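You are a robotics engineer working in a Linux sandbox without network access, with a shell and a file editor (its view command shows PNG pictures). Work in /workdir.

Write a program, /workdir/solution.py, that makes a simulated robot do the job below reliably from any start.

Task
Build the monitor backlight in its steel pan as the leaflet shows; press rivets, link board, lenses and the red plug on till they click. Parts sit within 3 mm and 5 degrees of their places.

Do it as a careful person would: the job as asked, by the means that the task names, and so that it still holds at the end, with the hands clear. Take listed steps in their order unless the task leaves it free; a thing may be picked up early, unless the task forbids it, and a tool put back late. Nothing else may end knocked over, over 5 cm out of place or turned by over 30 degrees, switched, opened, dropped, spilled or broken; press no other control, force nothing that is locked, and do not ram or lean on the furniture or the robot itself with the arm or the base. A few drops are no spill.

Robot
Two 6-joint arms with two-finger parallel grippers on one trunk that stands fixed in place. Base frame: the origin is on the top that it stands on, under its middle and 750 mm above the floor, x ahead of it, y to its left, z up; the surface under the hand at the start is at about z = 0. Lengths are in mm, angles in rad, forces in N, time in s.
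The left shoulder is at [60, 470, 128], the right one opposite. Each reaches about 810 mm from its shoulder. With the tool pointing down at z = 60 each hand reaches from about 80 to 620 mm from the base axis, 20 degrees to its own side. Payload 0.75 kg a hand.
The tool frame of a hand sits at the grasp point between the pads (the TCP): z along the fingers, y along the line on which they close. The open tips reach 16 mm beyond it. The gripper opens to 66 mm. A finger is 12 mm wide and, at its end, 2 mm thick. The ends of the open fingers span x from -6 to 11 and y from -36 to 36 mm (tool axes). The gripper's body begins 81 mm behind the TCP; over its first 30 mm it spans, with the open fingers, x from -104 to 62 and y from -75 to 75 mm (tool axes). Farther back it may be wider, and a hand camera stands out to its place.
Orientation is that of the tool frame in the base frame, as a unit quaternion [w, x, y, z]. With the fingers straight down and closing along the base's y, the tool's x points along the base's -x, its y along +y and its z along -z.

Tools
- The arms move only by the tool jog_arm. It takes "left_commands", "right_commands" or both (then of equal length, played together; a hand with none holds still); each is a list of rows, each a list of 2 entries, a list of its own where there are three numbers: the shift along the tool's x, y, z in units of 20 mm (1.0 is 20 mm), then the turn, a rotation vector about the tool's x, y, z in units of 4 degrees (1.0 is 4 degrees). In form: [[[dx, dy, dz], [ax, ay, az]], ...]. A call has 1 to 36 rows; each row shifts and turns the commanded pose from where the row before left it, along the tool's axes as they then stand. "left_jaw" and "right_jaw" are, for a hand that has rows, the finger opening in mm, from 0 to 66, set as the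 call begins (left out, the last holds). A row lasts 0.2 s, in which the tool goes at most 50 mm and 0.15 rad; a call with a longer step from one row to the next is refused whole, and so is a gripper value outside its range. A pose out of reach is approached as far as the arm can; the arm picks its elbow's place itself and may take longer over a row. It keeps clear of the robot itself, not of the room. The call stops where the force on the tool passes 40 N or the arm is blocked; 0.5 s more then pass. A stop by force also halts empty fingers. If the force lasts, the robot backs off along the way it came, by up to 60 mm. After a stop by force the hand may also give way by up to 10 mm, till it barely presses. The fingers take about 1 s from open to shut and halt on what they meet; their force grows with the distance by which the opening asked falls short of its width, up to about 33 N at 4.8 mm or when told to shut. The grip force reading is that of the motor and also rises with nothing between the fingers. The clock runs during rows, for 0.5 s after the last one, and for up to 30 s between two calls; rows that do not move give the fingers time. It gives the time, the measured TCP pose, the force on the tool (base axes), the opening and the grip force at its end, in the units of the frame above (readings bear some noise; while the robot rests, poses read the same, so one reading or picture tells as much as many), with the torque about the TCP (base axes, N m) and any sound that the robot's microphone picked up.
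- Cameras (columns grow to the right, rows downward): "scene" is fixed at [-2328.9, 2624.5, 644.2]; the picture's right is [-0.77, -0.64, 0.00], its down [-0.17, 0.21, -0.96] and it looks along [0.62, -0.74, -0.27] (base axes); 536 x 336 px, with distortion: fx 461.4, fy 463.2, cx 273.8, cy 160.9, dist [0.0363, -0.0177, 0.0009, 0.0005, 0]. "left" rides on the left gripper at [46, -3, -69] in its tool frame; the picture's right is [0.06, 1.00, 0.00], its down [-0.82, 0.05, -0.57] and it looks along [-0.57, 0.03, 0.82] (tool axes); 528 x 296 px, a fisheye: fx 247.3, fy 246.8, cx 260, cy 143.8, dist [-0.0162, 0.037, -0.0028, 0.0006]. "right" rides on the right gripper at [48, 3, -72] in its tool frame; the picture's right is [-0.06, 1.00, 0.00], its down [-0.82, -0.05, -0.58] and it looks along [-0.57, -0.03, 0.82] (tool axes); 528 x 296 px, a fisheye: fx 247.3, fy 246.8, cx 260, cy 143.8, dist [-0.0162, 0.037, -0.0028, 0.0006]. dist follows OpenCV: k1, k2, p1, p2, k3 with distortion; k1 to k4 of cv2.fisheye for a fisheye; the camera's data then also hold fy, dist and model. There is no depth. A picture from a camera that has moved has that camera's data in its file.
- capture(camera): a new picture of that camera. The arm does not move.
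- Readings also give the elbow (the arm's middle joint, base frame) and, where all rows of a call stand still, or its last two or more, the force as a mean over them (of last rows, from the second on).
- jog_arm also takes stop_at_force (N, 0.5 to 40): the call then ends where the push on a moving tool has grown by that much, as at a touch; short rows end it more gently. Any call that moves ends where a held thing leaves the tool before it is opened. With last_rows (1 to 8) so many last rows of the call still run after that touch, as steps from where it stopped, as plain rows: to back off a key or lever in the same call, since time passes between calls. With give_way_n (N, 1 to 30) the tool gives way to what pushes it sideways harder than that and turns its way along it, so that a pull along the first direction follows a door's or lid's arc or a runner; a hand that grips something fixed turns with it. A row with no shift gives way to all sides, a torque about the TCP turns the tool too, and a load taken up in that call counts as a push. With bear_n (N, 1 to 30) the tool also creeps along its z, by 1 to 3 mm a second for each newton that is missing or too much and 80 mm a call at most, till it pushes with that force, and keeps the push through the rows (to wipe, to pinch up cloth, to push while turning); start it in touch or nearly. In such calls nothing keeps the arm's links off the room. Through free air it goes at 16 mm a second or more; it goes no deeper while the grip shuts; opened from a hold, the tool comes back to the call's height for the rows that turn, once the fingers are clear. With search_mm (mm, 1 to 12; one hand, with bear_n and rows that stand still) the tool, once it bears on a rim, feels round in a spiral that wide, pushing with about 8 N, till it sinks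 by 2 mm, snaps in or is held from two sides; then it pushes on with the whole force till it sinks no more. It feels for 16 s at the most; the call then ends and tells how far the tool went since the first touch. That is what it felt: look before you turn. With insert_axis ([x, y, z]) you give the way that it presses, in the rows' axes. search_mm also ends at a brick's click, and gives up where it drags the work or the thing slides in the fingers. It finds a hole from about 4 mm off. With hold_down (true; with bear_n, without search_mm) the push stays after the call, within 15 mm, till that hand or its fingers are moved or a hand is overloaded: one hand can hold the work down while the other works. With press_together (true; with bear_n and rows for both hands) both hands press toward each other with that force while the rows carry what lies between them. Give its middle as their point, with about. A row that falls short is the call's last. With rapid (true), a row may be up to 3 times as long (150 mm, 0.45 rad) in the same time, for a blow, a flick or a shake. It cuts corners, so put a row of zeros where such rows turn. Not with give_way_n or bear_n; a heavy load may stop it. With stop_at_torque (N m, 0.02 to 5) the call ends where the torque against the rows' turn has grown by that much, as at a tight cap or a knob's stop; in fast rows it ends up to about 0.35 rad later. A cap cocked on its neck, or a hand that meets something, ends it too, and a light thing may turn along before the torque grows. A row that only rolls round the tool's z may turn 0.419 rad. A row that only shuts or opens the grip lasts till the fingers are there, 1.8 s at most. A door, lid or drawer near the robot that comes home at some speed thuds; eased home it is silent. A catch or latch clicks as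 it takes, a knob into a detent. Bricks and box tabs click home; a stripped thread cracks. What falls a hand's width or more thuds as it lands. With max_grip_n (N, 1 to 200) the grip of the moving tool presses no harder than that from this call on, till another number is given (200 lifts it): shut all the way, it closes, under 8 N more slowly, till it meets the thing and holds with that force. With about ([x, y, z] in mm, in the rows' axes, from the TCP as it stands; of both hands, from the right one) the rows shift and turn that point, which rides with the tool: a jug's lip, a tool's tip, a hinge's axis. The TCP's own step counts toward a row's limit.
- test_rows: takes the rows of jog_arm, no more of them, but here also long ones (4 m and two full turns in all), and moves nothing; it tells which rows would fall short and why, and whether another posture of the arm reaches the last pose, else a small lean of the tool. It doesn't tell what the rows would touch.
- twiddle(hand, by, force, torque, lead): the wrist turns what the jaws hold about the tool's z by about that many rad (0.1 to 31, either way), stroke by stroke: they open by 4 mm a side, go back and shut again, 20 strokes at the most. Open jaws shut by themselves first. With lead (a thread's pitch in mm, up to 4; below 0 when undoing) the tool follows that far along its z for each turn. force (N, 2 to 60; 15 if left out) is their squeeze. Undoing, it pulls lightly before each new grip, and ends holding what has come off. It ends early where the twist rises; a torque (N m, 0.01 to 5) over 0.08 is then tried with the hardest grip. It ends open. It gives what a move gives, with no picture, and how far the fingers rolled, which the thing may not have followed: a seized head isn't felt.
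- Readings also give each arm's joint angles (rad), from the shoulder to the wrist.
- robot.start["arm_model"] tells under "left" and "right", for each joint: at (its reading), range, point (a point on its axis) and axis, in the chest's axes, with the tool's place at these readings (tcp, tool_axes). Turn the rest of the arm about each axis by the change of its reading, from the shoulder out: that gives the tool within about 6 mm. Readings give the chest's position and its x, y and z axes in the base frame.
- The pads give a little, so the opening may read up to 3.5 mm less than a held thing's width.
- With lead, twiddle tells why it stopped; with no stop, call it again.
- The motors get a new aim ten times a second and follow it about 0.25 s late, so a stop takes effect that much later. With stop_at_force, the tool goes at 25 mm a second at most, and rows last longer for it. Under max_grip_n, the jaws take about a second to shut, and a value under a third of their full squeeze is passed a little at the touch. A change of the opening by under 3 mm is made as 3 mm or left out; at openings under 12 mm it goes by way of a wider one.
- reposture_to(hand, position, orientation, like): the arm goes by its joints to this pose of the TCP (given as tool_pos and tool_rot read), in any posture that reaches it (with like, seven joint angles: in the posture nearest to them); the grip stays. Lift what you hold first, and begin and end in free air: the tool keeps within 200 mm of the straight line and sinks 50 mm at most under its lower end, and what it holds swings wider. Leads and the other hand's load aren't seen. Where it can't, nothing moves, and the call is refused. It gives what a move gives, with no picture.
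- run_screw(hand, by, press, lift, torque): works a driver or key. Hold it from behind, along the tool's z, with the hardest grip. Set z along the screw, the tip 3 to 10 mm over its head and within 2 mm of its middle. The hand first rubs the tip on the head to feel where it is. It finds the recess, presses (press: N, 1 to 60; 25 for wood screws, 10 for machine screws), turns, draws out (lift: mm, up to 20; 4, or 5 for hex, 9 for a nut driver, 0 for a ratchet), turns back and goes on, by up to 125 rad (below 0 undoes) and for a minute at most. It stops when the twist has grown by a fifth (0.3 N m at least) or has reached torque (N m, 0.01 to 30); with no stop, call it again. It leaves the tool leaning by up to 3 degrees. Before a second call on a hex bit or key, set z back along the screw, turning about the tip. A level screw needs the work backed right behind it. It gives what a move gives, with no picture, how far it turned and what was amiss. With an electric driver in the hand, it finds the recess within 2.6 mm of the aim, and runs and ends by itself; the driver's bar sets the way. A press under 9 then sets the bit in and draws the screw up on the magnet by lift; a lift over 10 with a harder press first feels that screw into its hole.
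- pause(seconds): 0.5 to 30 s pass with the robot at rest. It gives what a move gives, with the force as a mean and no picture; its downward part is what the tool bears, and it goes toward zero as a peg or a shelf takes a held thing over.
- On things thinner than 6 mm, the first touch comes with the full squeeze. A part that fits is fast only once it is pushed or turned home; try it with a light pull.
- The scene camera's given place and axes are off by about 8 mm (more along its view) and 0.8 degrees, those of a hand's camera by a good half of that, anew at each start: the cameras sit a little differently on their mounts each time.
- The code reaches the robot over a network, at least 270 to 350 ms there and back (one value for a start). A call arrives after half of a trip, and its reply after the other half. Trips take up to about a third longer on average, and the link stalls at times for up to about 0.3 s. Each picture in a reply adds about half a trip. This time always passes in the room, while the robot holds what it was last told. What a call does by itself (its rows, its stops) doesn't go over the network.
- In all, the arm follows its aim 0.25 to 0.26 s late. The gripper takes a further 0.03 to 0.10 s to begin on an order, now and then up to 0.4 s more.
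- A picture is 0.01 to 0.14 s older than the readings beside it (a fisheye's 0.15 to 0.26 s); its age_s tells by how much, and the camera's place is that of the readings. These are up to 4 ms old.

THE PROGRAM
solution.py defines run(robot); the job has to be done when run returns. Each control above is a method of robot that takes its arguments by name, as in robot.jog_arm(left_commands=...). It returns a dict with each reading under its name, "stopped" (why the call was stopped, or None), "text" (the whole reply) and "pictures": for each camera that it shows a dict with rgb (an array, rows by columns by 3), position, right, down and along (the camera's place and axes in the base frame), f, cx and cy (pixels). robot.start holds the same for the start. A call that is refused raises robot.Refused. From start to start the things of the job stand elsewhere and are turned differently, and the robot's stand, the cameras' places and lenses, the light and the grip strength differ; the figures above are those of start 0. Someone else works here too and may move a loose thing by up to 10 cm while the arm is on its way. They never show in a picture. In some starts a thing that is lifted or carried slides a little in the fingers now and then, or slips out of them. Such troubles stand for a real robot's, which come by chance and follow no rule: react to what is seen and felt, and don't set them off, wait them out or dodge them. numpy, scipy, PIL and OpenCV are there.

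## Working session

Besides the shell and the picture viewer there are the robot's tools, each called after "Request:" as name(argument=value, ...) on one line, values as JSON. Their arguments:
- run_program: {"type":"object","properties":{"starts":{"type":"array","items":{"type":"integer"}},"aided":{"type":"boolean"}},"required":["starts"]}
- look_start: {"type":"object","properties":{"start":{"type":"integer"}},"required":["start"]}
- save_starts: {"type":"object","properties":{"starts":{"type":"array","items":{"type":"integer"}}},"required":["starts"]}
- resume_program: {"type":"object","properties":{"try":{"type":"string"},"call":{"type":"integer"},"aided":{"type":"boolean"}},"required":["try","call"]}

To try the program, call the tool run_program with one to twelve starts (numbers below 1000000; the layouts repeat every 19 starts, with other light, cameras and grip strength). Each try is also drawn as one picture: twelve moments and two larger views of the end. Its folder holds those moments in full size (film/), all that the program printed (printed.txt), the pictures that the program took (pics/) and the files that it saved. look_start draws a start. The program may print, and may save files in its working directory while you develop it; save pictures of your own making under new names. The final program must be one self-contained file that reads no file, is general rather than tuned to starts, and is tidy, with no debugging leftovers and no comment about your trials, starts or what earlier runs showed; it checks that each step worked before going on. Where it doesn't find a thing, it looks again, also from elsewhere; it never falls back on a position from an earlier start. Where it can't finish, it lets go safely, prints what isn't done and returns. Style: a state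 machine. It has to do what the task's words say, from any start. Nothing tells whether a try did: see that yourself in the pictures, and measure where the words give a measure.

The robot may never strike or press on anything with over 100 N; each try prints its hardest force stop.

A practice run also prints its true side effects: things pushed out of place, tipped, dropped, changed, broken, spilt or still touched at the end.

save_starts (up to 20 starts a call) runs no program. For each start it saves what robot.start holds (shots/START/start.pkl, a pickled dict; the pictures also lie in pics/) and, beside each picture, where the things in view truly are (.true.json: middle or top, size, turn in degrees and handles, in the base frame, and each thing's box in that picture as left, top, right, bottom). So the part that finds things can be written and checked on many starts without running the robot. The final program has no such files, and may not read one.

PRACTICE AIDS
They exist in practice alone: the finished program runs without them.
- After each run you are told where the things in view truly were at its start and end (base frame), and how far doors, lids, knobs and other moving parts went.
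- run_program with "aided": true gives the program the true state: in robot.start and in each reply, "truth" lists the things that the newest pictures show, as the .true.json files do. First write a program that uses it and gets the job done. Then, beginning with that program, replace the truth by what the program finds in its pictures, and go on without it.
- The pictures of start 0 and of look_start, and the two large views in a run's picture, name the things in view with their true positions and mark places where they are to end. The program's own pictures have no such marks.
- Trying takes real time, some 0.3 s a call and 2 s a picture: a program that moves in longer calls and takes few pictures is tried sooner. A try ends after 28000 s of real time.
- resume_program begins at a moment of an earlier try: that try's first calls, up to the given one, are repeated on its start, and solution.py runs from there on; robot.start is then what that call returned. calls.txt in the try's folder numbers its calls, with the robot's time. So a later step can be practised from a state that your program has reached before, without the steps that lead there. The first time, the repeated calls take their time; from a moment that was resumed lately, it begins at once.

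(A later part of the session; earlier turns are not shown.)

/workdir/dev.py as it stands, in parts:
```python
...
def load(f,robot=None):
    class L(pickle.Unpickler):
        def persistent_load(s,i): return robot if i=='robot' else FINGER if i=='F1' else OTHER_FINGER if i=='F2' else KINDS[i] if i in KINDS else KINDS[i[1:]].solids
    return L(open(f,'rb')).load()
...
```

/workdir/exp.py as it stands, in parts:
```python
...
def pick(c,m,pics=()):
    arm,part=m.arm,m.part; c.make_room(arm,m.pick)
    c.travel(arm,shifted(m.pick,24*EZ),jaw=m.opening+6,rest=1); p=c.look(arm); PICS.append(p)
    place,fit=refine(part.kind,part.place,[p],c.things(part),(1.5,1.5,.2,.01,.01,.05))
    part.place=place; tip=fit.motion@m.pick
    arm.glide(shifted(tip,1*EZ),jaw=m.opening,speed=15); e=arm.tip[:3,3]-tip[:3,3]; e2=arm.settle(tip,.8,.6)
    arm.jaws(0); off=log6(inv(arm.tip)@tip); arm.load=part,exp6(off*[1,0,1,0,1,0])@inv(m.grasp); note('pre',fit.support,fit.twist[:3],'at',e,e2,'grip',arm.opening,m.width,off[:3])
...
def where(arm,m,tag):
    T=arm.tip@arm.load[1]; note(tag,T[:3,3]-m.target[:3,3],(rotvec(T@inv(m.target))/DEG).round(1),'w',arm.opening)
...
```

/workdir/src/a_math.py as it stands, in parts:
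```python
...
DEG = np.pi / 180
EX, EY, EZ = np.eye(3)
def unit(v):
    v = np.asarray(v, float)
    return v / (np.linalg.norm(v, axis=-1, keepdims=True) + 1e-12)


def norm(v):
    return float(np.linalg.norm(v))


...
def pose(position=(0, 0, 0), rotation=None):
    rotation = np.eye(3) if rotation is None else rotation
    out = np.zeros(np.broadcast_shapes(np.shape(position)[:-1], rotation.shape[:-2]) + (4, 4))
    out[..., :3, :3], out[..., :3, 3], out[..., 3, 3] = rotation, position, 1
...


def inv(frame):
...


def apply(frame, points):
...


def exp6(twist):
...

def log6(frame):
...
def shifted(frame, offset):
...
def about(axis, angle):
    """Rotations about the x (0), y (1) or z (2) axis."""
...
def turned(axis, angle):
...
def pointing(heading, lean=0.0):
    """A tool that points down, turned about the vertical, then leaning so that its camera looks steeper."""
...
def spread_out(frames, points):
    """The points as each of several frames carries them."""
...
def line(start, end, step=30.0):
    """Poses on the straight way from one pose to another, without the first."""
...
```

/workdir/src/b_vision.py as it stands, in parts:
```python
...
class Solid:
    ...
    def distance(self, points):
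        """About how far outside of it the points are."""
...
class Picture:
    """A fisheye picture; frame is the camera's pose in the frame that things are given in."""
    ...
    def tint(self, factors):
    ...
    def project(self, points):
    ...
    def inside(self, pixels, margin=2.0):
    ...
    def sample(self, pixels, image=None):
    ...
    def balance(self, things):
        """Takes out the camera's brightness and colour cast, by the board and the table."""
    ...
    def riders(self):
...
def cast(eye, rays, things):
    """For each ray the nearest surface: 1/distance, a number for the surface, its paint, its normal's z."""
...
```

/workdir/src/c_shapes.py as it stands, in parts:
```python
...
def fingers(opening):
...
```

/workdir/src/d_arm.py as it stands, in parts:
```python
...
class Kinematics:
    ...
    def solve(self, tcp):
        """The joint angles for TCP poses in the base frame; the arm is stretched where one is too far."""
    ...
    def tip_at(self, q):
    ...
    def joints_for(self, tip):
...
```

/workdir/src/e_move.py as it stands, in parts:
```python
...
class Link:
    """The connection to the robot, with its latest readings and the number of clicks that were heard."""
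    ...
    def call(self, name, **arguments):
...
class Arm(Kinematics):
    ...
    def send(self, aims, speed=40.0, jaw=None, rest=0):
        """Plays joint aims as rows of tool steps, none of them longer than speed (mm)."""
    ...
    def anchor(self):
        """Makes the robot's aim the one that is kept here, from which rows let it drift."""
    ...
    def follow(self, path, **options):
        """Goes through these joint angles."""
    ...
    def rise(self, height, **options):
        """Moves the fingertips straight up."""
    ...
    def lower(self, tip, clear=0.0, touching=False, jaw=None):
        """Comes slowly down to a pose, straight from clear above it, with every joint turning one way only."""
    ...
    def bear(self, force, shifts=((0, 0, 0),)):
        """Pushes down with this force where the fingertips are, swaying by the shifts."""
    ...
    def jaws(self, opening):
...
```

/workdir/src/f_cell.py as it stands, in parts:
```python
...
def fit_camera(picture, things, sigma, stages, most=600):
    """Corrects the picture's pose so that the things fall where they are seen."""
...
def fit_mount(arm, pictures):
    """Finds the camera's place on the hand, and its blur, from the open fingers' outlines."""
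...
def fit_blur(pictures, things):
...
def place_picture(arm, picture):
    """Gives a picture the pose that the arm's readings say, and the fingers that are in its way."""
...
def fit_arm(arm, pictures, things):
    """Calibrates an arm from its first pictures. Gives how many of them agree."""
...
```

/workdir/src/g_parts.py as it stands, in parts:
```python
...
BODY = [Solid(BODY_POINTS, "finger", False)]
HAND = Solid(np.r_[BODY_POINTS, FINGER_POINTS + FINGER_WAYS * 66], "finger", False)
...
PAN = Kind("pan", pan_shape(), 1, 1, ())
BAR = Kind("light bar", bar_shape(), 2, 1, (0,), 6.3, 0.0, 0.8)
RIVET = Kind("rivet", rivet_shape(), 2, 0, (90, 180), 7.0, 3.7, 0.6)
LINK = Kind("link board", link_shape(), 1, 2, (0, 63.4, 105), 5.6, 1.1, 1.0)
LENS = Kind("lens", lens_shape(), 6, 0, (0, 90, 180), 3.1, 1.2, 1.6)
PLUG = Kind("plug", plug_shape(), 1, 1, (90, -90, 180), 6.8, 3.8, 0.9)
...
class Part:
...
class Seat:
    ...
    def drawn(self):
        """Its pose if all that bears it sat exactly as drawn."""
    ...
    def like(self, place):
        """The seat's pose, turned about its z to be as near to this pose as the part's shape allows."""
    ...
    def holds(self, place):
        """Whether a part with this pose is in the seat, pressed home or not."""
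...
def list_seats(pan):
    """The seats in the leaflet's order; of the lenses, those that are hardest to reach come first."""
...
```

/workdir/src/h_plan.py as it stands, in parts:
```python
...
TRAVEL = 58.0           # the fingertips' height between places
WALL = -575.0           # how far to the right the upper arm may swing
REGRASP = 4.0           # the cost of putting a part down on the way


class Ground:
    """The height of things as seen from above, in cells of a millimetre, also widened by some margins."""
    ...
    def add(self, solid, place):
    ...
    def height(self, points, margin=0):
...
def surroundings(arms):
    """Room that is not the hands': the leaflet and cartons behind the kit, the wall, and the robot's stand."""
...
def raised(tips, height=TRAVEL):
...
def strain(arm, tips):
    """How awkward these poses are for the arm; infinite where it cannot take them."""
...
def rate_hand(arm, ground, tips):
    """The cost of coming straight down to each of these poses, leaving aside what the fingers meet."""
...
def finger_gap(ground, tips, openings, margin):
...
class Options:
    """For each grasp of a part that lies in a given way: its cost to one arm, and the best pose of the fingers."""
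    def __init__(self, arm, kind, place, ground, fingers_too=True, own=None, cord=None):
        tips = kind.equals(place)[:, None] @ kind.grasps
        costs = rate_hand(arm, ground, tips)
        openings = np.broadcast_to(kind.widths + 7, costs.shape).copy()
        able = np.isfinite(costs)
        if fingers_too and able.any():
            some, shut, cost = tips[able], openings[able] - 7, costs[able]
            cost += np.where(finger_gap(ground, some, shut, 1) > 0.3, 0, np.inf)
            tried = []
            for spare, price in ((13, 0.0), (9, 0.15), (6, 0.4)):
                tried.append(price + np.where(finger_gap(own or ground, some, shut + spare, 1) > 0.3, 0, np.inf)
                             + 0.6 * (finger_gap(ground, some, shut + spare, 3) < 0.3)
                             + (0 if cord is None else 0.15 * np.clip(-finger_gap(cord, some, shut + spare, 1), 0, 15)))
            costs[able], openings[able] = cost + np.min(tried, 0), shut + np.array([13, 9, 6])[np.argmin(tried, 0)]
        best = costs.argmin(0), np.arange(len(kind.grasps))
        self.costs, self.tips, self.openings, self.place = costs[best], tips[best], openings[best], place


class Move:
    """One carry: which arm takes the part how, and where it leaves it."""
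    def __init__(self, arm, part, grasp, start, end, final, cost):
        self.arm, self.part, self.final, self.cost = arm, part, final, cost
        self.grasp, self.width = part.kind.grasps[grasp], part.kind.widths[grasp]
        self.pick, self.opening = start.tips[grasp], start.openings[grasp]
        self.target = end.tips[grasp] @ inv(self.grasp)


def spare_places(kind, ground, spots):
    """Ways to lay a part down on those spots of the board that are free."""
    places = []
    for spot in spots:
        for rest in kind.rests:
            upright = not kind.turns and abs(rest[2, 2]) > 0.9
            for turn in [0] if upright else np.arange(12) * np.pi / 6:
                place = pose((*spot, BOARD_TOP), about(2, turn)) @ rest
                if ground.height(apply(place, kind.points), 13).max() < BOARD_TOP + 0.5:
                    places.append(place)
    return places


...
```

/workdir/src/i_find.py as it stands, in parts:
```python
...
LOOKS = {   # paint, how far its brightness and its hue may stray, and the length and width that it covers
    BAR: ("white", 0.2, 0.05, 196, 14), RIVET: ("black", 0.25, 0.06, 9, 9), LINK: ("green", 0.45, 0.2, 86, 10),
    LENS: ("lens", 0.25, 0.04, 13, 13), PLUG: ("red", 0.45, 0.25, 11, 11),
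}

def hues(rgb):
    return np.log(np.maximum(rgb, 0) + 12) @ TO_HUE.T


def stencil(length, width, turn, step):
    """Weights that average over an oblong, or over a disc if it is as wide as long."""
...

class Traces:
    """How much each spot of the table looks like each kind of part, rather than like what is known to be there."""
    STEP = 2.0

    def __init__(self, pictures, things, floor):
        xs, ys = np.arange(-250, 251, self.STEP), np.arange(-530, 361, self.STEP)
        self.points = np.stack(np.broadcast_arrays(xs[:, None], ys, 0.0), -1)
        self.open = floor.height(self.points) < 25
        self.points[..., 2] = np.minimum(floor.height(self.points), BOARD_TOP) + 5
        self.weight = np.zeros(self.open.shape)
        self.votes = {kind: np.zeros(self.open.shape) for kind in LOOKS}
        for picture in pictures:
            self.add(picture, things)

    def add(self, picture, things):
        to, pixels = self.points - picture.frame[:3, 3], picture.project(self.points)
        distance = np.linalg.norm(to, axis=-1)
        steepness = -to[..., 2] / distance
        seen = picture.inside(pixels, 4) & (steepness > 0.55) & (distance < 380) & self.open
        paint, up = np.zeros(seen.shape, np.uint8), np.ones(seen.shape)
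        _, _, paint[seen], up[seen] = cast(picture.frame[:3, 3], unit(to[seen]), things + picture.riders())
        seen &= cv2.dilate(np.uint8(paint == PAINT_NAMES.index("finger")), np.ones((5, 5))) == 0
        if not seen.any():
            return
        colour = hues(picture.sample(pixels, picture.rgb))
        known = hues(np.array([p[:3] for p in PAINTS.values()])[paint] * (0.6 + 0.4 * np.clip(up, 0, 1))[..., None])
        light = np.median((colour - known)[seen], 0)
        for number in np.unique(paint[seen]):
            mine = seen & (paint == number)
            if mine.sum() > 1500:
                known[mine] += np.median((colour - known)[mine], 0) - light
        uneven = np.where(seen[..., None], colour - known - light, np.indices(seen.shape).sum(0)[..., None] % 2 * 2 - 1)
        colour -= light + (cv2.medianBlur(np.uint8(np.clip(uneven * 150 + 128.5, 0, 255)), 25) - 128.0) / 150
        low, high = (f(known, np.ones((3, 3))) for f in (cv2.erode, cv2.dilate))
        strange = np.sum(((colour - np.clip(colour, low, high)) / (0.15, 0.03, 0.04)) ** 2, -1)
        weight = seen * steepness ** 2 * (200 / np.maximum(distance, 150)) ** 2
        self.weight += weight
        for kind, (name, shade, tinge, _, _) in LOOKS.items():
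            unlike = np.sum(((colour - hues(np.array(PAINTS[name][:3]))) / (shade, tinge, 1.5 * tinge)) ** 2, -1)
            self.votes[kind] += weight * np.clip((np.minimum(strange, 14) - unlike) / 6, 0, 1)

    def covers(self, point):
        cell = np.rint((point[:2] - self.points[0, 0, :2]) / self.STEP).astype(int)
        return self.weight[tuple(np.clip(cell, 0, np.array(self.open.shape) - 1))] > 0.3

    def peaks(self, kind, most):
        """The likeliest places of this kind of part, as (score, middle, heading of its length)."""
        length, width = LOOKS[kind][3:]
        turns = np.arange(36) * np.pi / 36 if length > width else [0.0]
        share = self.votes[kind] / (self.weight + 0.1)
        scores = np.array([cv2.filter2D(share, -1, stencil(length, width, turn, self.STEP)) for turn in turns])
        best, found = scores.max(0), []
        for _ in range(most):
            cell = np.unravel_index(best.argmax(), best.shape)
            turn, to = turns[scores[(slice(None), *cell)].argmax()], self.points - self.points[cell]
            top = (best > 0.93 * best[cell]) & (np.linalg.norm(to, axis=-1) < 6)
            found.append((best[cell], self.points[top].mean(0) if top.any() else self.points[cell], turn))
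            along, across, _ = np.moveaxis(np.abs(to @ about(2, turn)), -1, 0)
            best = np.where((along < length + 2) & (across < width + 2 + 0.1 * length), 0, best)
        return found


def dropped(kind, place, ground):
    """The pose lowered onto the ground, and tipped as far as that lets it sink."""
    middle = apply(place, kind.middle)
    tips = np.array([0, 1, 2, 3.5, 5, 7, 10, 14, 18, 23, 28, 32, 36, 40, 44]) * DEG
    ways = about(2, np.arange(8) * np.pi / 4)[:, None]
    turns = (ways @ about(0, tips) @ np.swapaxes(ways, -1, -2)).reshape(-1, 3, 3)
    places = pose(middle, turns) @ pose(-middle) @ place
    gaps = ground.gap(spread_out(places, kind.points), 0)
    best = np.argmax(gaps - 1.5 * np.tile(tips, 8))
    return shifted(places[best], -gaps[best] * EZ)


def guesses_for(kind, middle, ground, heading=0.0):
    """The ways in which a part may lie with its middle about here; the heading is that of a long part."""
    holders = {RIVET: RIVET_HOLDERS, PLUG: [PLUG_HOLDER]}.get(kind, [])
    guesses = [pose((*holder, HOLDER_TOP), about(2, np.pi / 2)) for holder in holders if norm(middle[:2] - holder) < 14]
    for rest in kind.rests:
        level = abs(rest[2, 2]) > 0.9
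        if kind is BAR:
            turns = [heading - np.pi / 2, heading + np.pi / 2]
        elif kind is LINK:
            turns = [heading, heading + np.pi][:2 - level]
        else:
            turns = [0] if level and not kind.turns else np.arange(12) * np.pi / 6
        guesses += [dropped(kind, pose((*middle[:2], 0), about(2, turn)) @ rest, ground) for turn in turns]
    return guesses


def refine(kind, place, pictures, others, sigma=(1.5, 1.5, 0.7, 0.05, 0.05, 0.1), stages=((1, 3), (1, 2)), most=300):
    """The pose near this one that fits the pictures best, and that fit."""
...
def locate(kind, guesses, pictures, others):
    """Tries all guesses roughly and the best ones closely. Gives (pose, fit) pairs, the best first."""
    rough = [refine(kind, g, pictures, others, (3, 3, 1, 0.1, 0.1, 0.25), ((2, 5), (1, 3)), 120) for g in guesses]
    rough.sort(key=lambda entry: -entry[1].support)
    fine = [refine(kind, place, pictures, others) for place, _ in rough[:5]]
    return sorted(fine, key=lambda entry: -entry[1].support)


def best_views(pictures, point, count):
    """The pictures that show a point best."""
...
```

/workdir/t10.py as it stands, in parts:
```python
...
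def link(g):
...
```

```bash
cd /workdir; python3 - <<'EOF'
s=open('src/h_plan.py').read()
s=s.replace('''REGRASP = 4.0           # the cost of putting a part down on the way
''','''REGRASP = 4.0           # the cost of putting a part down on the way
SPOTS = [(-120, y) for y in range(-250, 131, 50)] + [(x, y) for x in (-60, 0, 60, 110) for y in (-165, -210, -280)]
PLUG_SPOTS = [(40, 148), (80, 148), (115, 145), (110, 110), (115, 70), (115, 40)]
''')
s=s.replace('''                tried.append(price + np.where(finger_gap(own or ground, some, shut + spare, 1) > 0.3, 0, np.inf)
                             + 0.6 * (finger_gap(ground, some, shut + spare, 3) < 0.3)
                             + (0 if cord is None else 0.15 * np.clip(-finger_gap(cord, some, shut + spare, 1), 0, 15)))
''','''                tried.append(price + np.where(finger_gap(own or ground, some, shut + spare, 1) > 0.3, 0, np.inf)
                             + 0.6 * (finger_gap(ground, some, shut + spare, 3) < 0.3)
                             + sum(0.1 * np.clip(-finger_gap(cord, some, shut + gap, 2), 0, 12)
                                   for gap in (2, spare) if cord))
''')
s=s.replace('''        self.pick, self.opening = start.tips[grasp], start.openings[grasp]
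''','''        self.pick, self.opening, self.release = start.tips[grasp], start.openings[grasp], end.openings[grasp]
''')
a=s.index('def spare_places'); 
s=s[:a]+'''def spare_places(kind, ground):
    """Ways to lay a part down on free spots of the board; the plug's cord is to point away from the pan."""
    places = []
    for spot in PLUG_SPOTS if kind is PLUG else SPOTS:
        for rest in kind.rests:
            upright = not kind.turns and abs(rest[2, 2]) > 0.9
            for turn in [0] if upright else np.arange(12) * np.pi / 6:
                place = pose((*spot, BOARD_TOP), about(2, turn)) @ rest
                if (ground.height(apply(place, kind.points), 13).max() < BOARD_TOP + 0.5
                        and (kind is not PLUG or place[0, 0] > -0.1)):
                    places.append(place)
    return places


def plan_move(arms, part, seat, ground, cord=None, direct=True, stops=True):
    """The first carry on the cheapest way to the seat, with stops on the board where one grasp will not do."""
    kind, own = part.kind, Ground([part.thing], ground)
    starts = [Options(arm, kind, part.place, ground, own=own, cord=cord) for arm in arms]
    ends = [Options(arm, kind, seat, ground) for arm in arms]
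    first = np.array([start.costs for start in starts]) + kind.costs
    for side, tip in part.shunned:
        for row, arm, start in zip(first, arms, starts):
            row += (arm.side == side) * 2.0 * (np.abs(start.tips[:, :3, :3] - tip[:3, :3]).max((1, 2)) < 0.4)
    last = np.array([end.costs for end in ends])
    total = first + last + (0 if direct else np.inf)
    a, g = np.unravel_index(total.argmin(), total.shape)
    move = Move(arms[a], part, g, starts[a], ends[a], True, total[a, g])
    places = spare_places(kind, ground) if stops and move.cost > REGRASP + 1 else []
    if places:
        halts = [[Options(arm, kind, place, ground, False) for arm in arms] for place in places]
        costs = np.array([[option.costs for option in halt] for halt in halts])
        onward = (costs + kind.costs + last).min((1, 2))
        for _ in range(2):
            arriving = (costs + onward[:, None, None] + REGRASP).min(0)
            onward = np.minimum(onward, (costs + kind.costs + arriving).min((1, 2)))
        far = np.array([0.002 * norm(place[:3, 3] - part.middle) for place in places])
        total = first + costs + (onward + far)[:, None, None] + REGRASP
        s, a, g = np.unravel_index(total.argmin(), total.shape)
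        if total[s, a, g] < move.cost:
            move = Move(arms[a], part, g, starts[a], halts[s][a], False, total[s, a, g])
    return move if np.isfinite(move.cost) else None


class Search:
    """Where a seat is likeliest to be, given the taps that missed it."""
    STEP = 0.2

    def __init__(self, capture):
        xs = np.arange(-4, 4.01, self.STEP)
        self.offsets, self.capture = np.stack(np.meshgrid(xs, xs), -1), capture
        squares = np.sum(self.offsets ** 2, -1)
        self.odds = np.exp(-0.5 * squares / 0.5 ** 2) + 0.06 * np.exp(-0.5 * squares / 1.4 ** 2)

    def best(self):
        hits = cv2.GaussianBlur(self.odds, (0, 0), np.hypot(0.5 * self.capture, 0.4) / self.STEP)
        return self.offsets[np.unravel_index(hits.argmax(), hits.shape)]

    def missed(self, offset):
        self.odds *= 1 - 0.92 / (1 + (np.linalg.norm(self.offsets - offset, axis=-1) / self.capture) ** 6)
'''
open('src/h_plan.py','w').write(s)

s=open('src/i_find.py').read()
a=s.index('class Traces:'); b=s.index('    def add(self, picture, things):')
s=s[:a]+'''class Traces:
    """How much each spot of the table looks like each kind of part, rather than like what is known to be there."""
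    STEP = 2.0

    def __init__(self, pictures, things, floor):
        self.pictures, self.things, self.ground = pictures, things, Ground(things)
        xs, ys = np.arange(-250, 251, self.STEP), np.arange(-530, 361, self.STEP)
        self.points = np.stack(np.broadcast_arrays(xs[:, None], ys, 0.0), -1)
        self.open = (floor.height(self.points) < 25) & (self.ground.height(self.points, 4) < 24.5)
        self.points[..., 2] = np.minimum(self.ground.height(self.points), 10.5) + 5
        self.weight = np.zeros(self.open.shape)
        self.votes = {kind: np.zeros(self.open.shape) for kind in LOOKS}
        for picture in pictures:
            self.add(picture, things)

'''+s[b:]
a=s.index('    def covers(self'); b=s.index('def dropped(')
s=s[:a]+'''    def peaks(self, kind, most):
        """The likeliest places of this kind of part, as (score, middle, heading of its length)."""
        length, width = LOOKS[kind][3:]
        turns = np.arange(36) * np.pi / 36 if length > width else [0.0]
        share = self.votes[kind] / (self.weight + 0.1)
        scores = np.array([cv2.filter2D(share, -1, stencil(length, width, turn, self.STEP)) for turn in turns])
        if kind is RIVET:                       # unlike a shadow, it has nothing as dark around it
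            wide, narrow = (cv2.filter2D(share, -1, stencil(size, size, 0, self.STEP)) for size in (34, 20))
            scores -= 3.06 * wide - 1.06 * narrow
        best, found = scores.max(0), []
        for _ in range(most):
            cell = np.unravel_index(best.argmax(), best.shape)
            turn, to = turns[scores[(slice(None), *cell)].argmax()], self.points - self.points[cell]
            top = (best > 0.93 * best[cell]) & (np.linalg.norm(to, axis=-1) < 6)
            found.append((best[cell], self.points[top].mean(0) if top.any() else self.points[cell], turn))
            along, across, _ = np.moveaxis(np.abs(to @ about(2, turn)), -1, 0)
            best = np.where((along < length + 2) & (across < width + 2 + 0.1 * length), 0, best)
        return found

    def sightings(self, kind, most, expected=()):
        """Poses that such a part may have, as (merit, pose), the best first; it may also be near expected poses."""
        leads = [(score, middle, guesses_for(kind, middle, self.ground, heading))
                 for score, middle, heading in self.peaks(kind, most) if score > 0.3]
        for place in expected:
            middle = apply(place, kind.middle)
            near = [guesses for _, spot, guesses in leads if norm((spot - middle)[:2]) < 8]
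            if near:
                near[0].append(place)
            else:
                leads.append((0.35, middle, [place]))
        found = []
        for score, middle, guesses in leads:
            views = best_views(self.pictures, middle, 3)
            if views:
                place, fit = locate(kind, guesses, views, self.things)
                found.append((score + fit.support, cord_end(place, views) if kind is PLUG else place))
                note("seen", kind.name, middle, score, fit.support, fit.count, place[:3, 2])
        return sorted(found, key=lambda entry: -entry[0])


'''+s[b:]
s=s.replace('''    holders = {RIVET: RIVET_HOLDERS, PLUG: [PLUG_HOLDER]}.get(kind, [])
    guesses = [pose((*holder, HOLDER_TOP), about(2, np.pi / 2)) for holder in holders if norm(middle[:2] - holder) < 14]
''','''    guesses = []
''')
s=s.replace('''def hues(rgb):''','''HOLDERS = {RIVET: [pose((*spot, HOLDER_TOP)) for spot in RIVET_HOLDERS],
           PLUG: [pose((*PLUG_HOLDER, HOLDER_TOP), about(2, np.pi / 2))]}


def hues(rgb):''').replace('''}


HOLDERS''','''}
HOLDERS''')
s=s.replace('''Gives (pose, fit) pairs, the best first."""''','''Gives the best pose and its fit."""''')
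s=s.replace('''    return sorted(fine, key=lambda entry: -entry[1].support)
''','''    return max(fine, key=lambda entry: entry[1].support)
''')
s+='''

def reddish(picture, points):
    """Whether the picture shows the cord's red at these points, which come in rows and columns."""
    pixels = picture.project(points)
    return (hues(picture.sample(pixels, picture.rgb))[..., 1] < -0.65) & picture.inside(pixels)


def cord_end(place, pictures):
    """The plug's pose, turned so that its x points to the end from which the cord leaves."""
    ends, shares = (place, place @ turned(2, np.pi)), []
    for end in ends:
        points = apply(end, [(x, y, 6.35) for x in (10.5, 12, 13.5, 15) for y in (-0.8, 0.8)])
        red = [0.5]
        for picture in pictures:
            eye = picture.frame[:3, 3]
            clear = cast(eye, unit(points - eye), [(PLUG.solids, place)] + picture.riders())[0] == 0
            red += list(reddish(picture, points[None])[0, clear])
        shares.append(np.mean(red))
    note("cord end", shares)
    return ends[np.argmax(shares)]


def cord_near(part, pictures):
    """The ground that the cord makes around a part: all that is red in every picture, and not the part's own."""
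    xs, ys = (np.arange(-40, 41) + round(part.middle[k]) for k in (0, 1))
    cord = Ground()
    for z in np.arange(2.0, 36, 2):
        points = np.stack(np.broadcast_arrays(xs[:, None], ys, z), -1)
        red = np.all([reddish(picture, points) for picture in pictures], 0)
        for solid in part.kind.solids if part.kind is PLUG else ():
            red &= solid.distance(apply(inv(part.place), points)) > 4
        cells = np.clip(points[red, :2].astype(int) - cord.CORNER, 0, cord.SIZE - 1)
        cord.heights[cells[:, 0], cells[:, 1]] = z
    return cord
'''
open('src/i_find.py','w').write(s)
s=open('src/a_math.py').read()
s+='''

def note(*words):
    print("   ", *(round(float(w), 2) if isinstance(w, (float, np.floating)) else w for w in words))
'''
open('src/a_math.py','w').write(s)
EOF
cat > src/j_work.py <<'EOF'
from i_find import *
# ---------------------------------------------------------------- the two arms at the kit

# The first pictures: the left TCP's x, y, z, heading and lean in the base frame; the right one mirrors it.
FIRST_VIEWS = ((270, 200, 200, -10, 20), (330, 130, 170, -75, 15), (260, 30, 160, -110, 5),
               (250, 60, 130, 20, 10), (300, 170, 130, -40, -10))
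OVERVIEWS = ((-50, -190), (-50, -320), (110, -320), (120, -170), (120, -20), (90, 130), (0, 215), (-90, 0))
WIDER_VIEWS = ((0, -40), (-150, -170), (-70, -420), (60, -420), (190, -330), (110, 260), (-100, 250), (-150, 100))
FOUND = 0.9             # the least merit of a part that is really there


class Cell:
    """Both arms, what is known of the parts, and the ways to look and move among them."""

    def __init__(self, robot):
        self.link = Link(robot)
        self.arms = [Arm("left", self.link), Arm("right", self.link)]
        self.pan = Part(PAN, np.eye(4), seated=True)
        self.parts = [self.pan]
        self.floor = None
        self.refuted = []           # (kind, middle) where a closer look showed no such part

    def other(self, arm):
        return self.arms[arm is self.arms[0]]

    def things(self, without=None):
        held = [arm.load for arm in self.arms]
        return [(KIT, np.eye(4))] + [part.thing for part in self.parts if part is not without and part not in held]

    def landmarks(self):
        return [(KIT, np.eye(4))] + [part.thing for part in self.parts if part.seated and part.kind in (PAN, BAR)]

    def ground(self, without=None):
        return Ground(self.things(without)[1:], self.floor)

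    def missing(self, kind):
        return kind.count - sum(part.kind is kind for part in self.parts)

    def snap(self, arm):
        picture = Picture(self.link.call("capture", camera=arm.side)["pictures"][arm.side])
        picture.joints, picture.opening, picture.blur = arm.joints, arm.opening, arm.blur
        place_picture(arm, picture)
        return picture

    def look(self, arm):
        """A picture, with its colours balanced and its pose checked against the kit."""
        picture, other = self.snap(arm), self.other(arm)
        hand = [(solids, other.tip @ place) for solids, place in fingers(other.opening) + [(BODY, np.eye(4))]]
        picture.hiding = hand + [(a.load.kind.solids, a.tip @ a.hold) for a in self.arms if a.load]
        factors = picture.balance(self.things())
        if factors is None:
            picture.tint(arm.colours)
        else:
            arm.colours = factors
        fit = fit_camera(picture, self.landmarks(), (1.5, 1.5, 1.5, 0.008, 0.008, 0.008), ((2, 3), (1, 3), (1, 2)))
        if fit.support > 0.35 and fit.count > 80:
            arm.sightings.append((picture.joints, picture.frame @ FOCUS, 2 * fit.cover))
            arm.calibrate()
        place_picture(arm, picture)
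        if fit.count > 80:
            fit_camera(picture, self.landmarks(), (0.3, 0.3, 0.3, 0.002, 0.002, 0.002), ((1, 2),))
        picture.hiding = hand
        return picture

    def calibrate(self, arm, lift):
        """Finds the kit and the arm's errors from pictures of the kit as it is delivered. Gives them if they agree."""
        side, pictures = -arm.sign, []
        kit = self.landmarks() + [(BAR.solids, pose((0, y, REST_TOP), about(2, np.pi / 2))) for y in REST_YS]
        for x, y, z, heading, lean in FIRST_VIEWS:
            tcp = pose((x, side * y, z + lift), pointing(side * heading * DEG, lean * DEG))
            arm.follow([arm.solve(tcp)], jaw=66, rest=1)
            pictures.append(self.snap(arm))
        fit_mount(arm, pictures)
        if fit_arm(arm, pictures, kit) < 3:
            return []
        arm.blur = fit_blur(pictures, kit)
        return pictures

    def park(self, arm):
        spot = arm.base @ pose((270, -arm.sign * 340, 130), pointing(arm.sign * 0.55))
        if norm(arm.tip[:3, 3] - spot[:3, 3]) > 40:
            if self.floor is None:
                arm.follow([arm.joints_for(spot)])
            else:
                self.swing(arm, spot)
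            arm.anchor()

    def travel(self, arm, tip, **options):
        self.park(self.other(arm))
        self.swing(arm, tip, **options)

    def swing(self, arm, tip, **options):
        """Rises, goes over whatever lies between, and comes down to the pose."""
        ground, start = self.ground(), arm.tip
        points = np.r_[BODY_POINTS, FINGER_POINTS[::3] + FINGER_WAYS[::3] * arm.opening]
        if arm.load:
            points = np.r_[points, apply(arm.hold, arm.load.kind.points[::4])]
        ends = [t if t[2, 3] > TRAVEL - 14 else raised(t) for t in (start, tip)]
        first, last = (arm.joints_for(t) for t in ends)
        count = 1 + int(max(np.abs(last - first).max() / 0.12, norm(tip[:3, 3] - start[:3, 3]) / 30))
        tips = np.array([arm.tip_at(q) for q in np.linspace(first, last, count + 1)])
        level = np.linspace(ends[0][2, 3], ends[1][2, 3], count + 1)
        tips = shifted(tips, np.maximum(level - tips[:, 2, 3], 0)[:, None] * EZ)
        lifts = np.clip(14 - ground.gap(spread_out(tips, points), 8), 0, 90) * (count > 1)
        lifts = (lifts[:, None] - 12 * np.abs(np.subtract.outer(*[np.arange(count + 1)] * 2))).max(0)
        tips = list(shifted(tips, lifts[:, None] * EZ))
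        arm.follow(arm.joints_for(np.array(line(start, tips[0]) + tips[1:] + line(tips[-1], tip))), **options)

    @staticmethod
    def facing(arm, point):
        return np.arctan2(*(point - apply(arm.base, arm.shoulder))[1::-1])

    def viewpoint(self, arm, point, ground, lean, heading, ahead):
        """A pose near the given lean and heading that has the point so far ahead of the fingers, and its cost."""
        turns, leans = (v.ravel() for v in np.meshgrid(np.arange(-150, 151, 15), np.arange(-35, 41, 5)))
        rotations = pointing(self.facing(arm, point) + turns * DEG, leans * DEG)
        tips = pose(point - rotations @ ahead, rotations)
        tips = shifted(tips, np.maximum(TRAVEL - 10 - tips[:, 2, 3], 0)[:, None] * EZ)
        costs = 0.4 * rate_hand(arm, ground, tips) + ((leans - lean) / 33) ** 2 + ((turns - heading) / 81) ** 2
        costs[finger_gap(ground, tips, np.full(len(tips), 66.0), 8) < 6] = np.inf
        return tips[costs.argmin()], costs.min()

    def views(self, point, angles, ahead):
        """Pictures of a point, one for each (lean, heading), by the arm that is better placed."""
        ground, point = self.ground(), np.array(point, float)
        plans = [[self.viewpoint(arm, point, ground, *pair, ahead) for pair in angles] for arm in self.arms]
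        costs = [np.mean([min(cost, 20) for _, cost in plan]) + 0.002 * norm(arm.tip[:3, 3] - point)
                 for arm, plan in zip(self.arms, plans)]
        arm, pictures = self.arms[np.argmin(costs)], []
        for tip, cost in plans[np.argmin(costs)]:
            if np.isfinite(cost):
                self.travel(arm, tip, jaw=66, rest=1)
                pictures.append(self.look(arm))
        return pictures

    def close_views(self, point, turn=0):
        return self.views(point, ((-22, 35 + turn), (12, -20 + turn)), (8, 0, 42))

    def overviews(self, spots, turn=0):
        return [picture for spot in spots for picture in self.views((*spot, 10), [(20, turn)], (-30, 0, 100))]

    def take_stock(self, pictures):
        """Adds the parts that are missing, as far as the pictures show them; large ones come first."""
        for kinds in ((BAR, LINK, PLUG), (LENS, RIVET)):
            kinds = [kind for kind in kinds if self.missing(kind)]
            traces = Traces(pictures, self.things(), self.floor) if kinds else None
            for kind in kinds:
                found = []
                for merit, place in traces.sightings(kind, self.missing(kind) + 2, HOLDERS.get(kind, ())):
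                    part = Part(kind, place)
                    found.append((merit - 0.3 * sum(k is kind and norm(spot - part.middle) < 8 for k, spot in self.refuted),
                                  part))
                for merit, part in sorted(found, key=lambda entry: -entry[0]):
                    if merit > FOUND and self.missing(kind) and all(norm(p.middle - part.middle) > 9 for p in self.parts):
                        self.parts.append(part)

    def watch(self, holder):
        """A picture of what one hand holds, taken from the side by the other; none if there is no room for that."""
        arm, kind, place = self.other(holder), holder.load.kind, holder.tip @ holder.hold
        marks = apply(place, [(0, 0, kind.points[:, 2].min()), (0, 0, 0), kind.middle])
        turns, leans, sights, spans = (v.ravel() for v in np.meshgrid(
            np.arange(-60, 61, 15) * DEG, np.arange(-30, 21, 5) * DEG, np.array([30, 42, 54]) * DEG, (150, 180, 210)))
        rotations = pointing(self.facing(arm, marks[1]) + turns, leans)
        rays = (rotations @ about(1, -sights))[..., 2]
        tips = pose(marks[1] - spans[:, None] * rays - rotations @ arm.camera[:3, 3], rotations)
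        ground, outline = self.ground(), np.r_[BODY_POINTS, HAND.points[-len(FINGER_POINTS)::3]]
        between = inv(holder.tip) @ tips
        room = np.minimum(*(HAND.distance(spread_out(frames, outline)).min(1) for frames in (between, np.linalg.inv(between))))
        hand = [(solids, holder.tip @ frame) for solids, frame in fingers(holder.opening) + [(BODY, np.eye(4))]]
        hidden = sum(weight * (cast(mark, -rays, hand)[0] > 0) for mark, weight in zip(marks, (3, 1, 0.3)))
        own = unit(marks[1] - (holder.tip @ holder.camera)[:3, 3])
        costs = (0.4 * rate_hand(arm, ground, tips) + hidden + spans / 60 + 3 * (rays @ own) ** 2
                 + 10 * (rays[:, 2] + 0.57) ** 2 + 0.05 * np.maximum(60 - room, 0))
        costs[(room < 35) | (finger_gap(ground, tips, np.full(len(tips), 66.0), 8) < 15)] = np.inf
        best = costs.argmin()
        note("watch", costs[best], room[best], hidden[best], spans[best], rays[best], rays[best] @ own)
        if not np.isfinite(costs[best]):
            return []
        self.swing(arm, tips[best], jaw=66, rest=1)
        picture = self.look(arm)
        self.park(arm)
        return [picture]

    def see_load(self, arm, pictures):
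        """Finds where the held part sits between the fingers, also if it has slid. Gives how well that fits."""
        kind, pivot = arm.load.kind, arm.tip @ pose((0, 0, -1.5))
        turn, wide = 0.02 if kind is BAR else 0.06, 2.0 if len(pictures) > 1 else 1.0
        sigma = (0.7 * wide, 0.4, 0.4 * wide ** 2, 0.01 * wide, turn * wide, 0.02)
        tried = []
        for x, z, pitch in ((0, 0, 0), (3, 0, 0), (-3, 0, 0), (0, 3, 0), (0, 0, 3), (0, 0, -3), (0, 1, 7), (0, 1, -7)):
            start = pivot @ exp6(np.array([x, 0, z, 0, pitch * turn, 0.0])) @ inv(pivot) @ arm.tip @ arm.hold
            fit = Fit(pictures, [(kind.solids, start)], self.things(), pivot, sigma, ((2, 4), (1, 3), (1, 2)), 2.0)
            tried.append((fit.support - 0.1 * bool(tried), fit.motion @ start))
            note("load", (x, z, pitch), fit.support, fit.count, fit.twist[:3], fit.twist[3:] / DEG, fit.spread[:3])
            if tried[0][0] > 0.6:
                break
        support, arm.load.place = max(tried, key=lambda entry: entry[0])
        arm.hold = inv(arm.tip) @ arm.load.place
        return support

    def see_seat(self, pictures, seat):
        """Finds where the pan has got to in its jig, and then the part that bears the seat. Gives how well that fits."""
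        built, bearer = [part for part in self.parts if part.seated], seat.on.part
        others = [(KIT, np.eye(4))] + [part.thing for part in self.parts if not part.seated]
        fit = Fit(pictures, [part.thing for part in built], others, pose(seat.place[:3, 3]),
                  (0.6, 0.6, 0.1, 0.0005, 0.0005, 0.004), ((1, 3), (1, 2)))
        for part in built:
            part.place = fit.motion @ part.place
        note("pan", fit.support, fit.count, fit.twist[:3], self.pan.place[:3, 3])
        if bearer is not self.pan:
            fit = Fit(pictures, [bearer.thing], [part.thing for part in built if part is not bearer] + others,
                      pose(seat.place[:3, 3]), (0.8, 0.4, 0.05, 0.0005, 0.0005, 0.006), ((1, 4), (1, 2)), 2.0)
            bearer.place = fit.motion @ bearer.place
            note("bearer", fit.support, fit.count, fit.twist[:3], "off", seat.place[:3, 3] - seat.drawn[:3, 3])
        return fit.support
EOF
cat > src/k_job.py <<'EOF'
from j_work import *
# ---------------------------------------------------------------- the job


class State(Enum):
    CALIBRATE = auto()      # find the kit, and each arm's errors
    SURVEY = auto()         # look over the table for parts that are not known
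    CHOOSE = auto()         # take the next seat, and a part for it or one that is in the way
    INSPECT = auto()        # look closely at that part
    GRASP = auto()
    LAY = auto()            # put it down on the board, to take it anew or to have it out of the way
    ALIGN = auto()          # hold it over its seat and measure both
    FIT = auto()            # feel it into its seat and push it home
    CHECK = auto()          # see that it has stayed there
    PRESS = auto()          # push it home with the fingertips
    AUDIT = auto()          # look over the whole build
    RECOVER = auto()        # after a move that was stopped or a part that slipped
    GIVE_UP = auto()
    FINISH = auto()


# How often a state may come up on the way to one seat.
PATIENCE = {State.CALIBRATE: 3, State.SURVEY: 6, State.CHOOSE: 24, State.INSPECT: 24, State.ALIGN: 14,
            State.RECOVER: 10}
TAPS, ROUNDS, PRESSES, AUDITS = 5, 3, 2, 3
SWAY = np.array([(np.cos(a), np.sin(a), 0) for a in np.arange(13) * np.pi / 4] + [(0, 0, 0)])


class Job:
    def __init__(self, robot):
        self.cell = Cell(robot)
        self.seats = list_seats(self.cell.pan)
        self.seat = self.part = self.move = self.cord = None
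        self.pictures = []
        self.visits = dict.fromkeys(State, 0)
        self.rounds = self.presses = self.audits = 0
        self.quiet = 0              # the clicks that were heard before the present part

    def run(self, state=State.CALIBRATE):
        while state:
            self.visits[state] += 1
            if self.visits[state] > PATIENCE.get(state, np.inf):
                state = State.GIVE_UP
            try:
                state = getattr(self, state.name.lower())()
            except Interrupted as reason:
                print(f"{state.name.capitalize()} was interrupted: {reason}")
                state = {State.GIVE_UP: State.FINISH, State.FINISH: None}.get(state, State.RECOVER)
        undone = [seat.kind.name for seat in self.seats if not seat.part]
        print(f"Not done: {', '.join(undone)}." if undone else "The backlight is built.")

    @property
    def clicked(self):
        return self.cell.link.clicks > self.quiet

    def calibrate(self):
        cell, self.pictures = self.cell, []
        for arm in cell.arms[::-1]:
            cell.park(arm)
        for arm in cell.arms:
            pictures = cell.calibrate(arm, 15 + 25 * (self.visits[State.CALIBRATE] - 1))
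            cell.park(arm)
            if not pictures:
                return State.CALIBRATE
            self.pictures += pictures
        cell.floor = Ground([(KIT, np.eye(4))] + surroundings(cell.arms))
        return State.SURVEY

    def survey(self):
        cell, again = self.cell, self.visits[State.SURVEY] - 1
        spots = np.array(OVERVIEWS + WIDER_VIEWS * (again > 0)) + 35 * SWAY[3 * again % 8, :2] * (again > 0)
        pictures, self.pictures = self.pictures + cell.overviews(spots, 25 * (again % 3) * (-1) ** again), []
        cell.take_stock(pictures)
        return State.SURVEY if not again and any(cell.missing(kind) for kind in LOOKS) else State.CHOOSE

    def choose(self):
        cell, self.quiet, self.presses = self.cell, self.cell.link.clicks, 0
        self.seat = next((seat for seat in self.seats if not seat.part), None)
        if not self.seat:
            return State.AUDIT
        loose = [part for part in cell.parts if not part.seated]
        parts = [part for part in loose if part.in_pan] or [part for part in loose if part.kind is self.seat.kind]
        if not parts:
            return State.SURVEY
        self.part = min(parts, key=self.effort) if len(parts) > 1 else parts[0]
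        return State.INSPECT

    def effort(self, part):
        if part.kind is not self.seat.kind:
            return -1.0
        move = plan_move(self.cell.arms, part, self.seat.place, self.cell.ground(part), stops=False)
        return min(move.cost if move else np.inf, 2 * REGRASP) + 2.0 * len(part.shunned)

    def inspect(self):
        cell, part, expected = self.cell, self.part, self.part.middle
        pictures = cell.close_views(expected, (0, 0, 40, -40)[self.visits[State.INSPECT] % 4])
        found = Traces(pictures, cell.things(part), cell.floor).sightings(part.kind, 2, [part.place])
        found = [(merit - 0.3 * (norm(apply(place, part.kind.middle) - expected) > 8), place)
                 for merit, place in found if merit > FOUND]
        if not found:
            cell.parts.remove(part)
            cell.refuted.append((part.kind, expected))
            return State.SURVEY
        part.place = max(found, key=lambda entry: entry[0])[1]
        if norm(part.middle - expected) > 25:
            return State.INSPECT
        if part.kind is self.seat.kind and self.seat.holds(part.place) and (part.home or self.presses < PRESSES):
            return self.judge()
        self.cord = cord_near(part, pictures)
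        return State.GRASP

    def grasp(self):
        cell, part, ground = self.cell, self.part, self.cell.ground(self.part)
        wanted = part.kind is self.seat.kind
        goal = self.seat.place if wanted else next(s for s in self.seats if s.kind is part.kind).drawn
        move = self.move = plan_move(cell.arms, part, goal, ground, self.cord, direct=wanted)
        if not move:
            part.shunned.append((None, np.eye(4)))
            return State.CHOOSE
        arm = move.arm
        note("plan", arm.side, move.final, move.cost, [round(np.arctan2(t[2, 0], -t[2, 2]) / DEG) for t in (move.pick, move.target @ move.grasp)], move.opening, move.target[:3, 3])
        cell.travel(arm, shifted(move.pick, 32 * EZ), jaw=move.opening + 10)
        arm.lower(shifted(move.pick, 23 * EZ))
        place, fit = refine(part.kind, part.place, [cell.look(arm)], cell.things(part), (1.5, 1.5, 0.2, 0.01, 0.01, 0.05))
        note("pre", fit.support, fit.count, fit.twist[:3])
        if fit.support < 0.3:
            part.shunned.append((arm.side, move.pick))
            return State.INSPECT
        part.place, move.pick = place, fit.motion @ move.pick
        for _ in range(3):
            arm.lower(shifted(move.pick, -0.2 * EZ), 13, touching=True, jaw=move.opening)
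            off = log6(inv(arm.tip) @ move.pick)
            note("at", arm.tip[:3, 3] - move.pick[:3, 3])
            if norm(off[:3]) < 1.8:
                arm.jaws(0)
                break
        note("grip", arm.opening, move.width)
        if abs(arm.opening - (move.width - 1.2)) > 1.5:
            part.shunned.append((arm.side, move.pick))
            arm.jaws(move.opening)
            arm.rise(30)
            return State.INSPECT
        arm.load, arm.gripped, arm.hold = part, arm.opening, exp6(off * [1, 0, 1, 0, 1, 0]) @ inv(move.grasp)
        self.rounds, self.presses, self.quiet, part.home = 0, 0, cell.link.clicks, False
        return State.ALIGN if move.final else State.LAY

    def lay(self):
        arm = self.move.arm
        tip = self.move.target @ inv(arm.hold)
        self.cell.travel(arm, shifted(tip, 20 * EZ))
        arm.lower(shifted(tip, 11 * EZ))
        arm.lower(shifted(tip, -0.5 * EZ), 4, touching=True)
        note("laid", arm.tip[:3, 3] - tip[:3, 3])
        self.let_go()
        return State.INSPECT

    def put_back(self):
        """Makes the place where the part was taken its target again."""
        move, arm = self.move, self.move.arm
        place = move.pick @ arm.hold
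        sunk = self.cell.ground().gap(apply(place, self.part.kind.points), 0)
        move.final, move.target, move.release = False, shifted(place, max(-sunk, 0) * EZ), move.opening
        self.part.shunned.append((arm.side, move.pick))
        return State.LAY

    def let_go(self):
        arm = self.move.arm
        arm.load.place, arm.load = arm.tip @ arm.hold, None
        arm.bear(0)
        arm.jaws(self.move.release)
        arm.rise(28)

    def align(self):
        cell, arm, seat = self.cell, self.move.arm, self.seat
        self.rounds += 1
        if self.rounds > ROUNDS:
            return self.put_back()
        tip = shifted(seat.like(self.move.target) @ inv(arm.hold), (seat.kind.entry + 6) * EZ)
        cell.travel(arm, shifted(tip, 9 * EZ))
        arm.lower(tip)
        pictures = [cell.look(arm)]
        if seat.kind in (RIVET, PLUG) or self.rounds > 1:
            pictures += cell.watch(arm)
        seen = cell.see_load(arm, pictures)
        if min(seen, cell.see_seat(pictures, seat)) < 0.3:
            return State.ALIGN
        self.move.target = seat.like(self.part.place)
        tips, ground = (self.move.target @ inv(arm.hold))[None], cell.ground()
        note("hand", rate_hand(arm, ground, tips), finger_gap(ground, tips, np.array([self.move.width]), 0))
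        if not np.isfinite(strain(arm, tips)[0]) or min(ground.gap(spread_out(tips, BODY_POINTS), 3)[0],
                                                        finger_gap(ground, tips, np.array([self.move.width]), 0)[0] + 1) < 0:
            return self.put_back()
        return State.FIT

    def fit(self):
        arm, kind = self.move.arm, self.seat.kind
        tip, search = self.move.target @ inv(arm.hold), Search(kind.capture)
        for _ in range(TAPS):
            aim = search.best()
            arm.lower(shifted(tip, (*aim, kind.engaged - 1.5)), kind.entry - kind.engaged + 4, touching=True)
            landed = arm.tip[:3, 3] - tip[:3, 3]
            note("tap", aim, landed)
            if self.push(tip[2, 3]):
                self.let_go()
                return State.CHECK
            search.missed(landed[:2])
        return State.ALIGN

    def push(self, level):
        """Pushes the held part harder and harder while it is in its seat. Gives whether it is."""
        arm, kind = self.move.arm, self.seat.kind
        amiss = (self.seat.drawn - self.seat.place)[:3, 3] * (1, 1, 0) * (kind is RIVET)
        for force, sway in ((11, 0),) if kind is BAR else ((16, 0), (23, 0), (13, 2.5), (32, 0)):
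            if self.clicked or kind is BAR and arm.tip[2, 3] < level + 1:
                return True
            arm.bear(force, amiss + sway * SWAY if sway else SWAY[-1:])
            note("push", force, arm.tip[:3, 3] - (self.move.target @ inv(arm.hold))[:3, 3], self.clicked)
            if arm.tip[2, 3] - level > (kind.entry + kind.engaged) / 2 and not self.clicked:
                return False
        return True

    def check(self):
        cell, part = self.cell, self.part
        part.home |= self.clicked
        part.place = self.seat.like(part.place)
        if part.kind is BAR:
            return State.INSPECT
        place, fit = refine(part.kind, part.place, [cell.look(self.move.arm)], cell.things(part),
                            (0.7, 0.7, 0.7, 0.01, 0.01, 0.01))
        note("after", fit.support, fit.count, fit.twist[:3], part.home)
        if fit.support < 0.45 or not self.seat.holds(place) or not part.home and self.presses >= PRESSES:
            return State.INSPECT
        part.place = place
        return self.judge()

    def judge(self):
        """The part is seen in its seat: it is done if it is home, else it is pressed."""
        part, place = self.part, self.seat.like(self.part.place)
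        if not part.home and part.kind is not BAR:
            return State.PRESS
        part.place = place @ exp6(log6(inv(place) @ part.place) * [1, 1, 0, 0, 0, 1])
        part.seated, self.seat.part = True, part
        self.visits = dict.fromkeys(State, 0)
        return State.CHOOSE

    def press(self):
        cell, part, kind = self.cell, self.part, self.part.kind
        self.presses += 1
        top = np.r_[part.place[:2, 3], self.seat.place[2, 3] + kind.points[:, 2].max()]
        headings, leans = (v.ravel() for v in np.meshgrid(np.arange(24) * np.pi / 12, np.array([0, -15, -30]) * DEG))
        rotations = pointing(headings, leans)
        tips = pose(top - 4.95 * rotations[..., 0] * (leans < 0)[:, None], rotations)
        costs = np.array([rate_hand(arm, cell.ground(), tips) + 2 * (leans < 0) for arm in cell.arms])
        side, best = np.unravel_index(costs.argmin(), costs.shape)
        if not np.isfinite(costs[side, best]):
            return State.INSPECT
        arm, tip = cell.arms[side], tips[best]
        cell.travel(arm, shifted(tip, 22 * EZ), jaw=7)
        arm.lower(shifted(tip, 13 * EZ))
        arm.lower(shifted(tip, (kind.engaged - 1.5) * EZ), 5, touching=True)
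        note("poke", arm.tip[:3, 3] - tip[:3, 3])
        for force in (23, 32):
            if not self.clicked:
                arm.bear(force)
                note("poke", force, arm.tip[:3, 3] - tip[:3, 3], self.clicked)
        part.home = self.clicked or arm.tip[2, 3] - tip[2, 3] < 0.3 * kind.engaged
        arm.bear(0)
        arm.rise(14)
        arm.rise(16, jaw=40)
        self.move.arm = arm
        return State.CHECK

    def audit(self):
        cell, self.audits = self.cell, self.audits + 1
        pictures = cell.overviews(((0, -60), (0, 55)))
        for seat in self.seats if self.audits <= AUDITS else ():
            part = seat.part
            views = best_views(pictures, part.middle, 2)
            place, fit = refine(part.kind, part.place, views, cell.things(part), (1, 1, 0.7, 0.01, 0.01, 0.01))
            note("audit", part.kind.name, len(views), fit.support, fit.count, fit.twist[:3])
            if fit.support < 0.25 or not seat.holds(place):
                self.seat, self.part, seat.part, part.seated = seat, part, None, False
                return State.INSPECT
        return State.FINISH

    def recover(self):
        cell = self.cell
        for arm in cell.arms:
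            arm.send([], rest=2) if not arm.slipped else None
        return State.GIVE_UP

    def give_up(self):
        if self.move and self.move.arm.load:
            self.put_back()
            self.lay()
        return State.FINISH

    def finish(self):
        for arm in self.cell.arms:
            self.cell.park(arm)


def run(robot):
    Job(robot).run()
EOF
```

```text
(no output)
```

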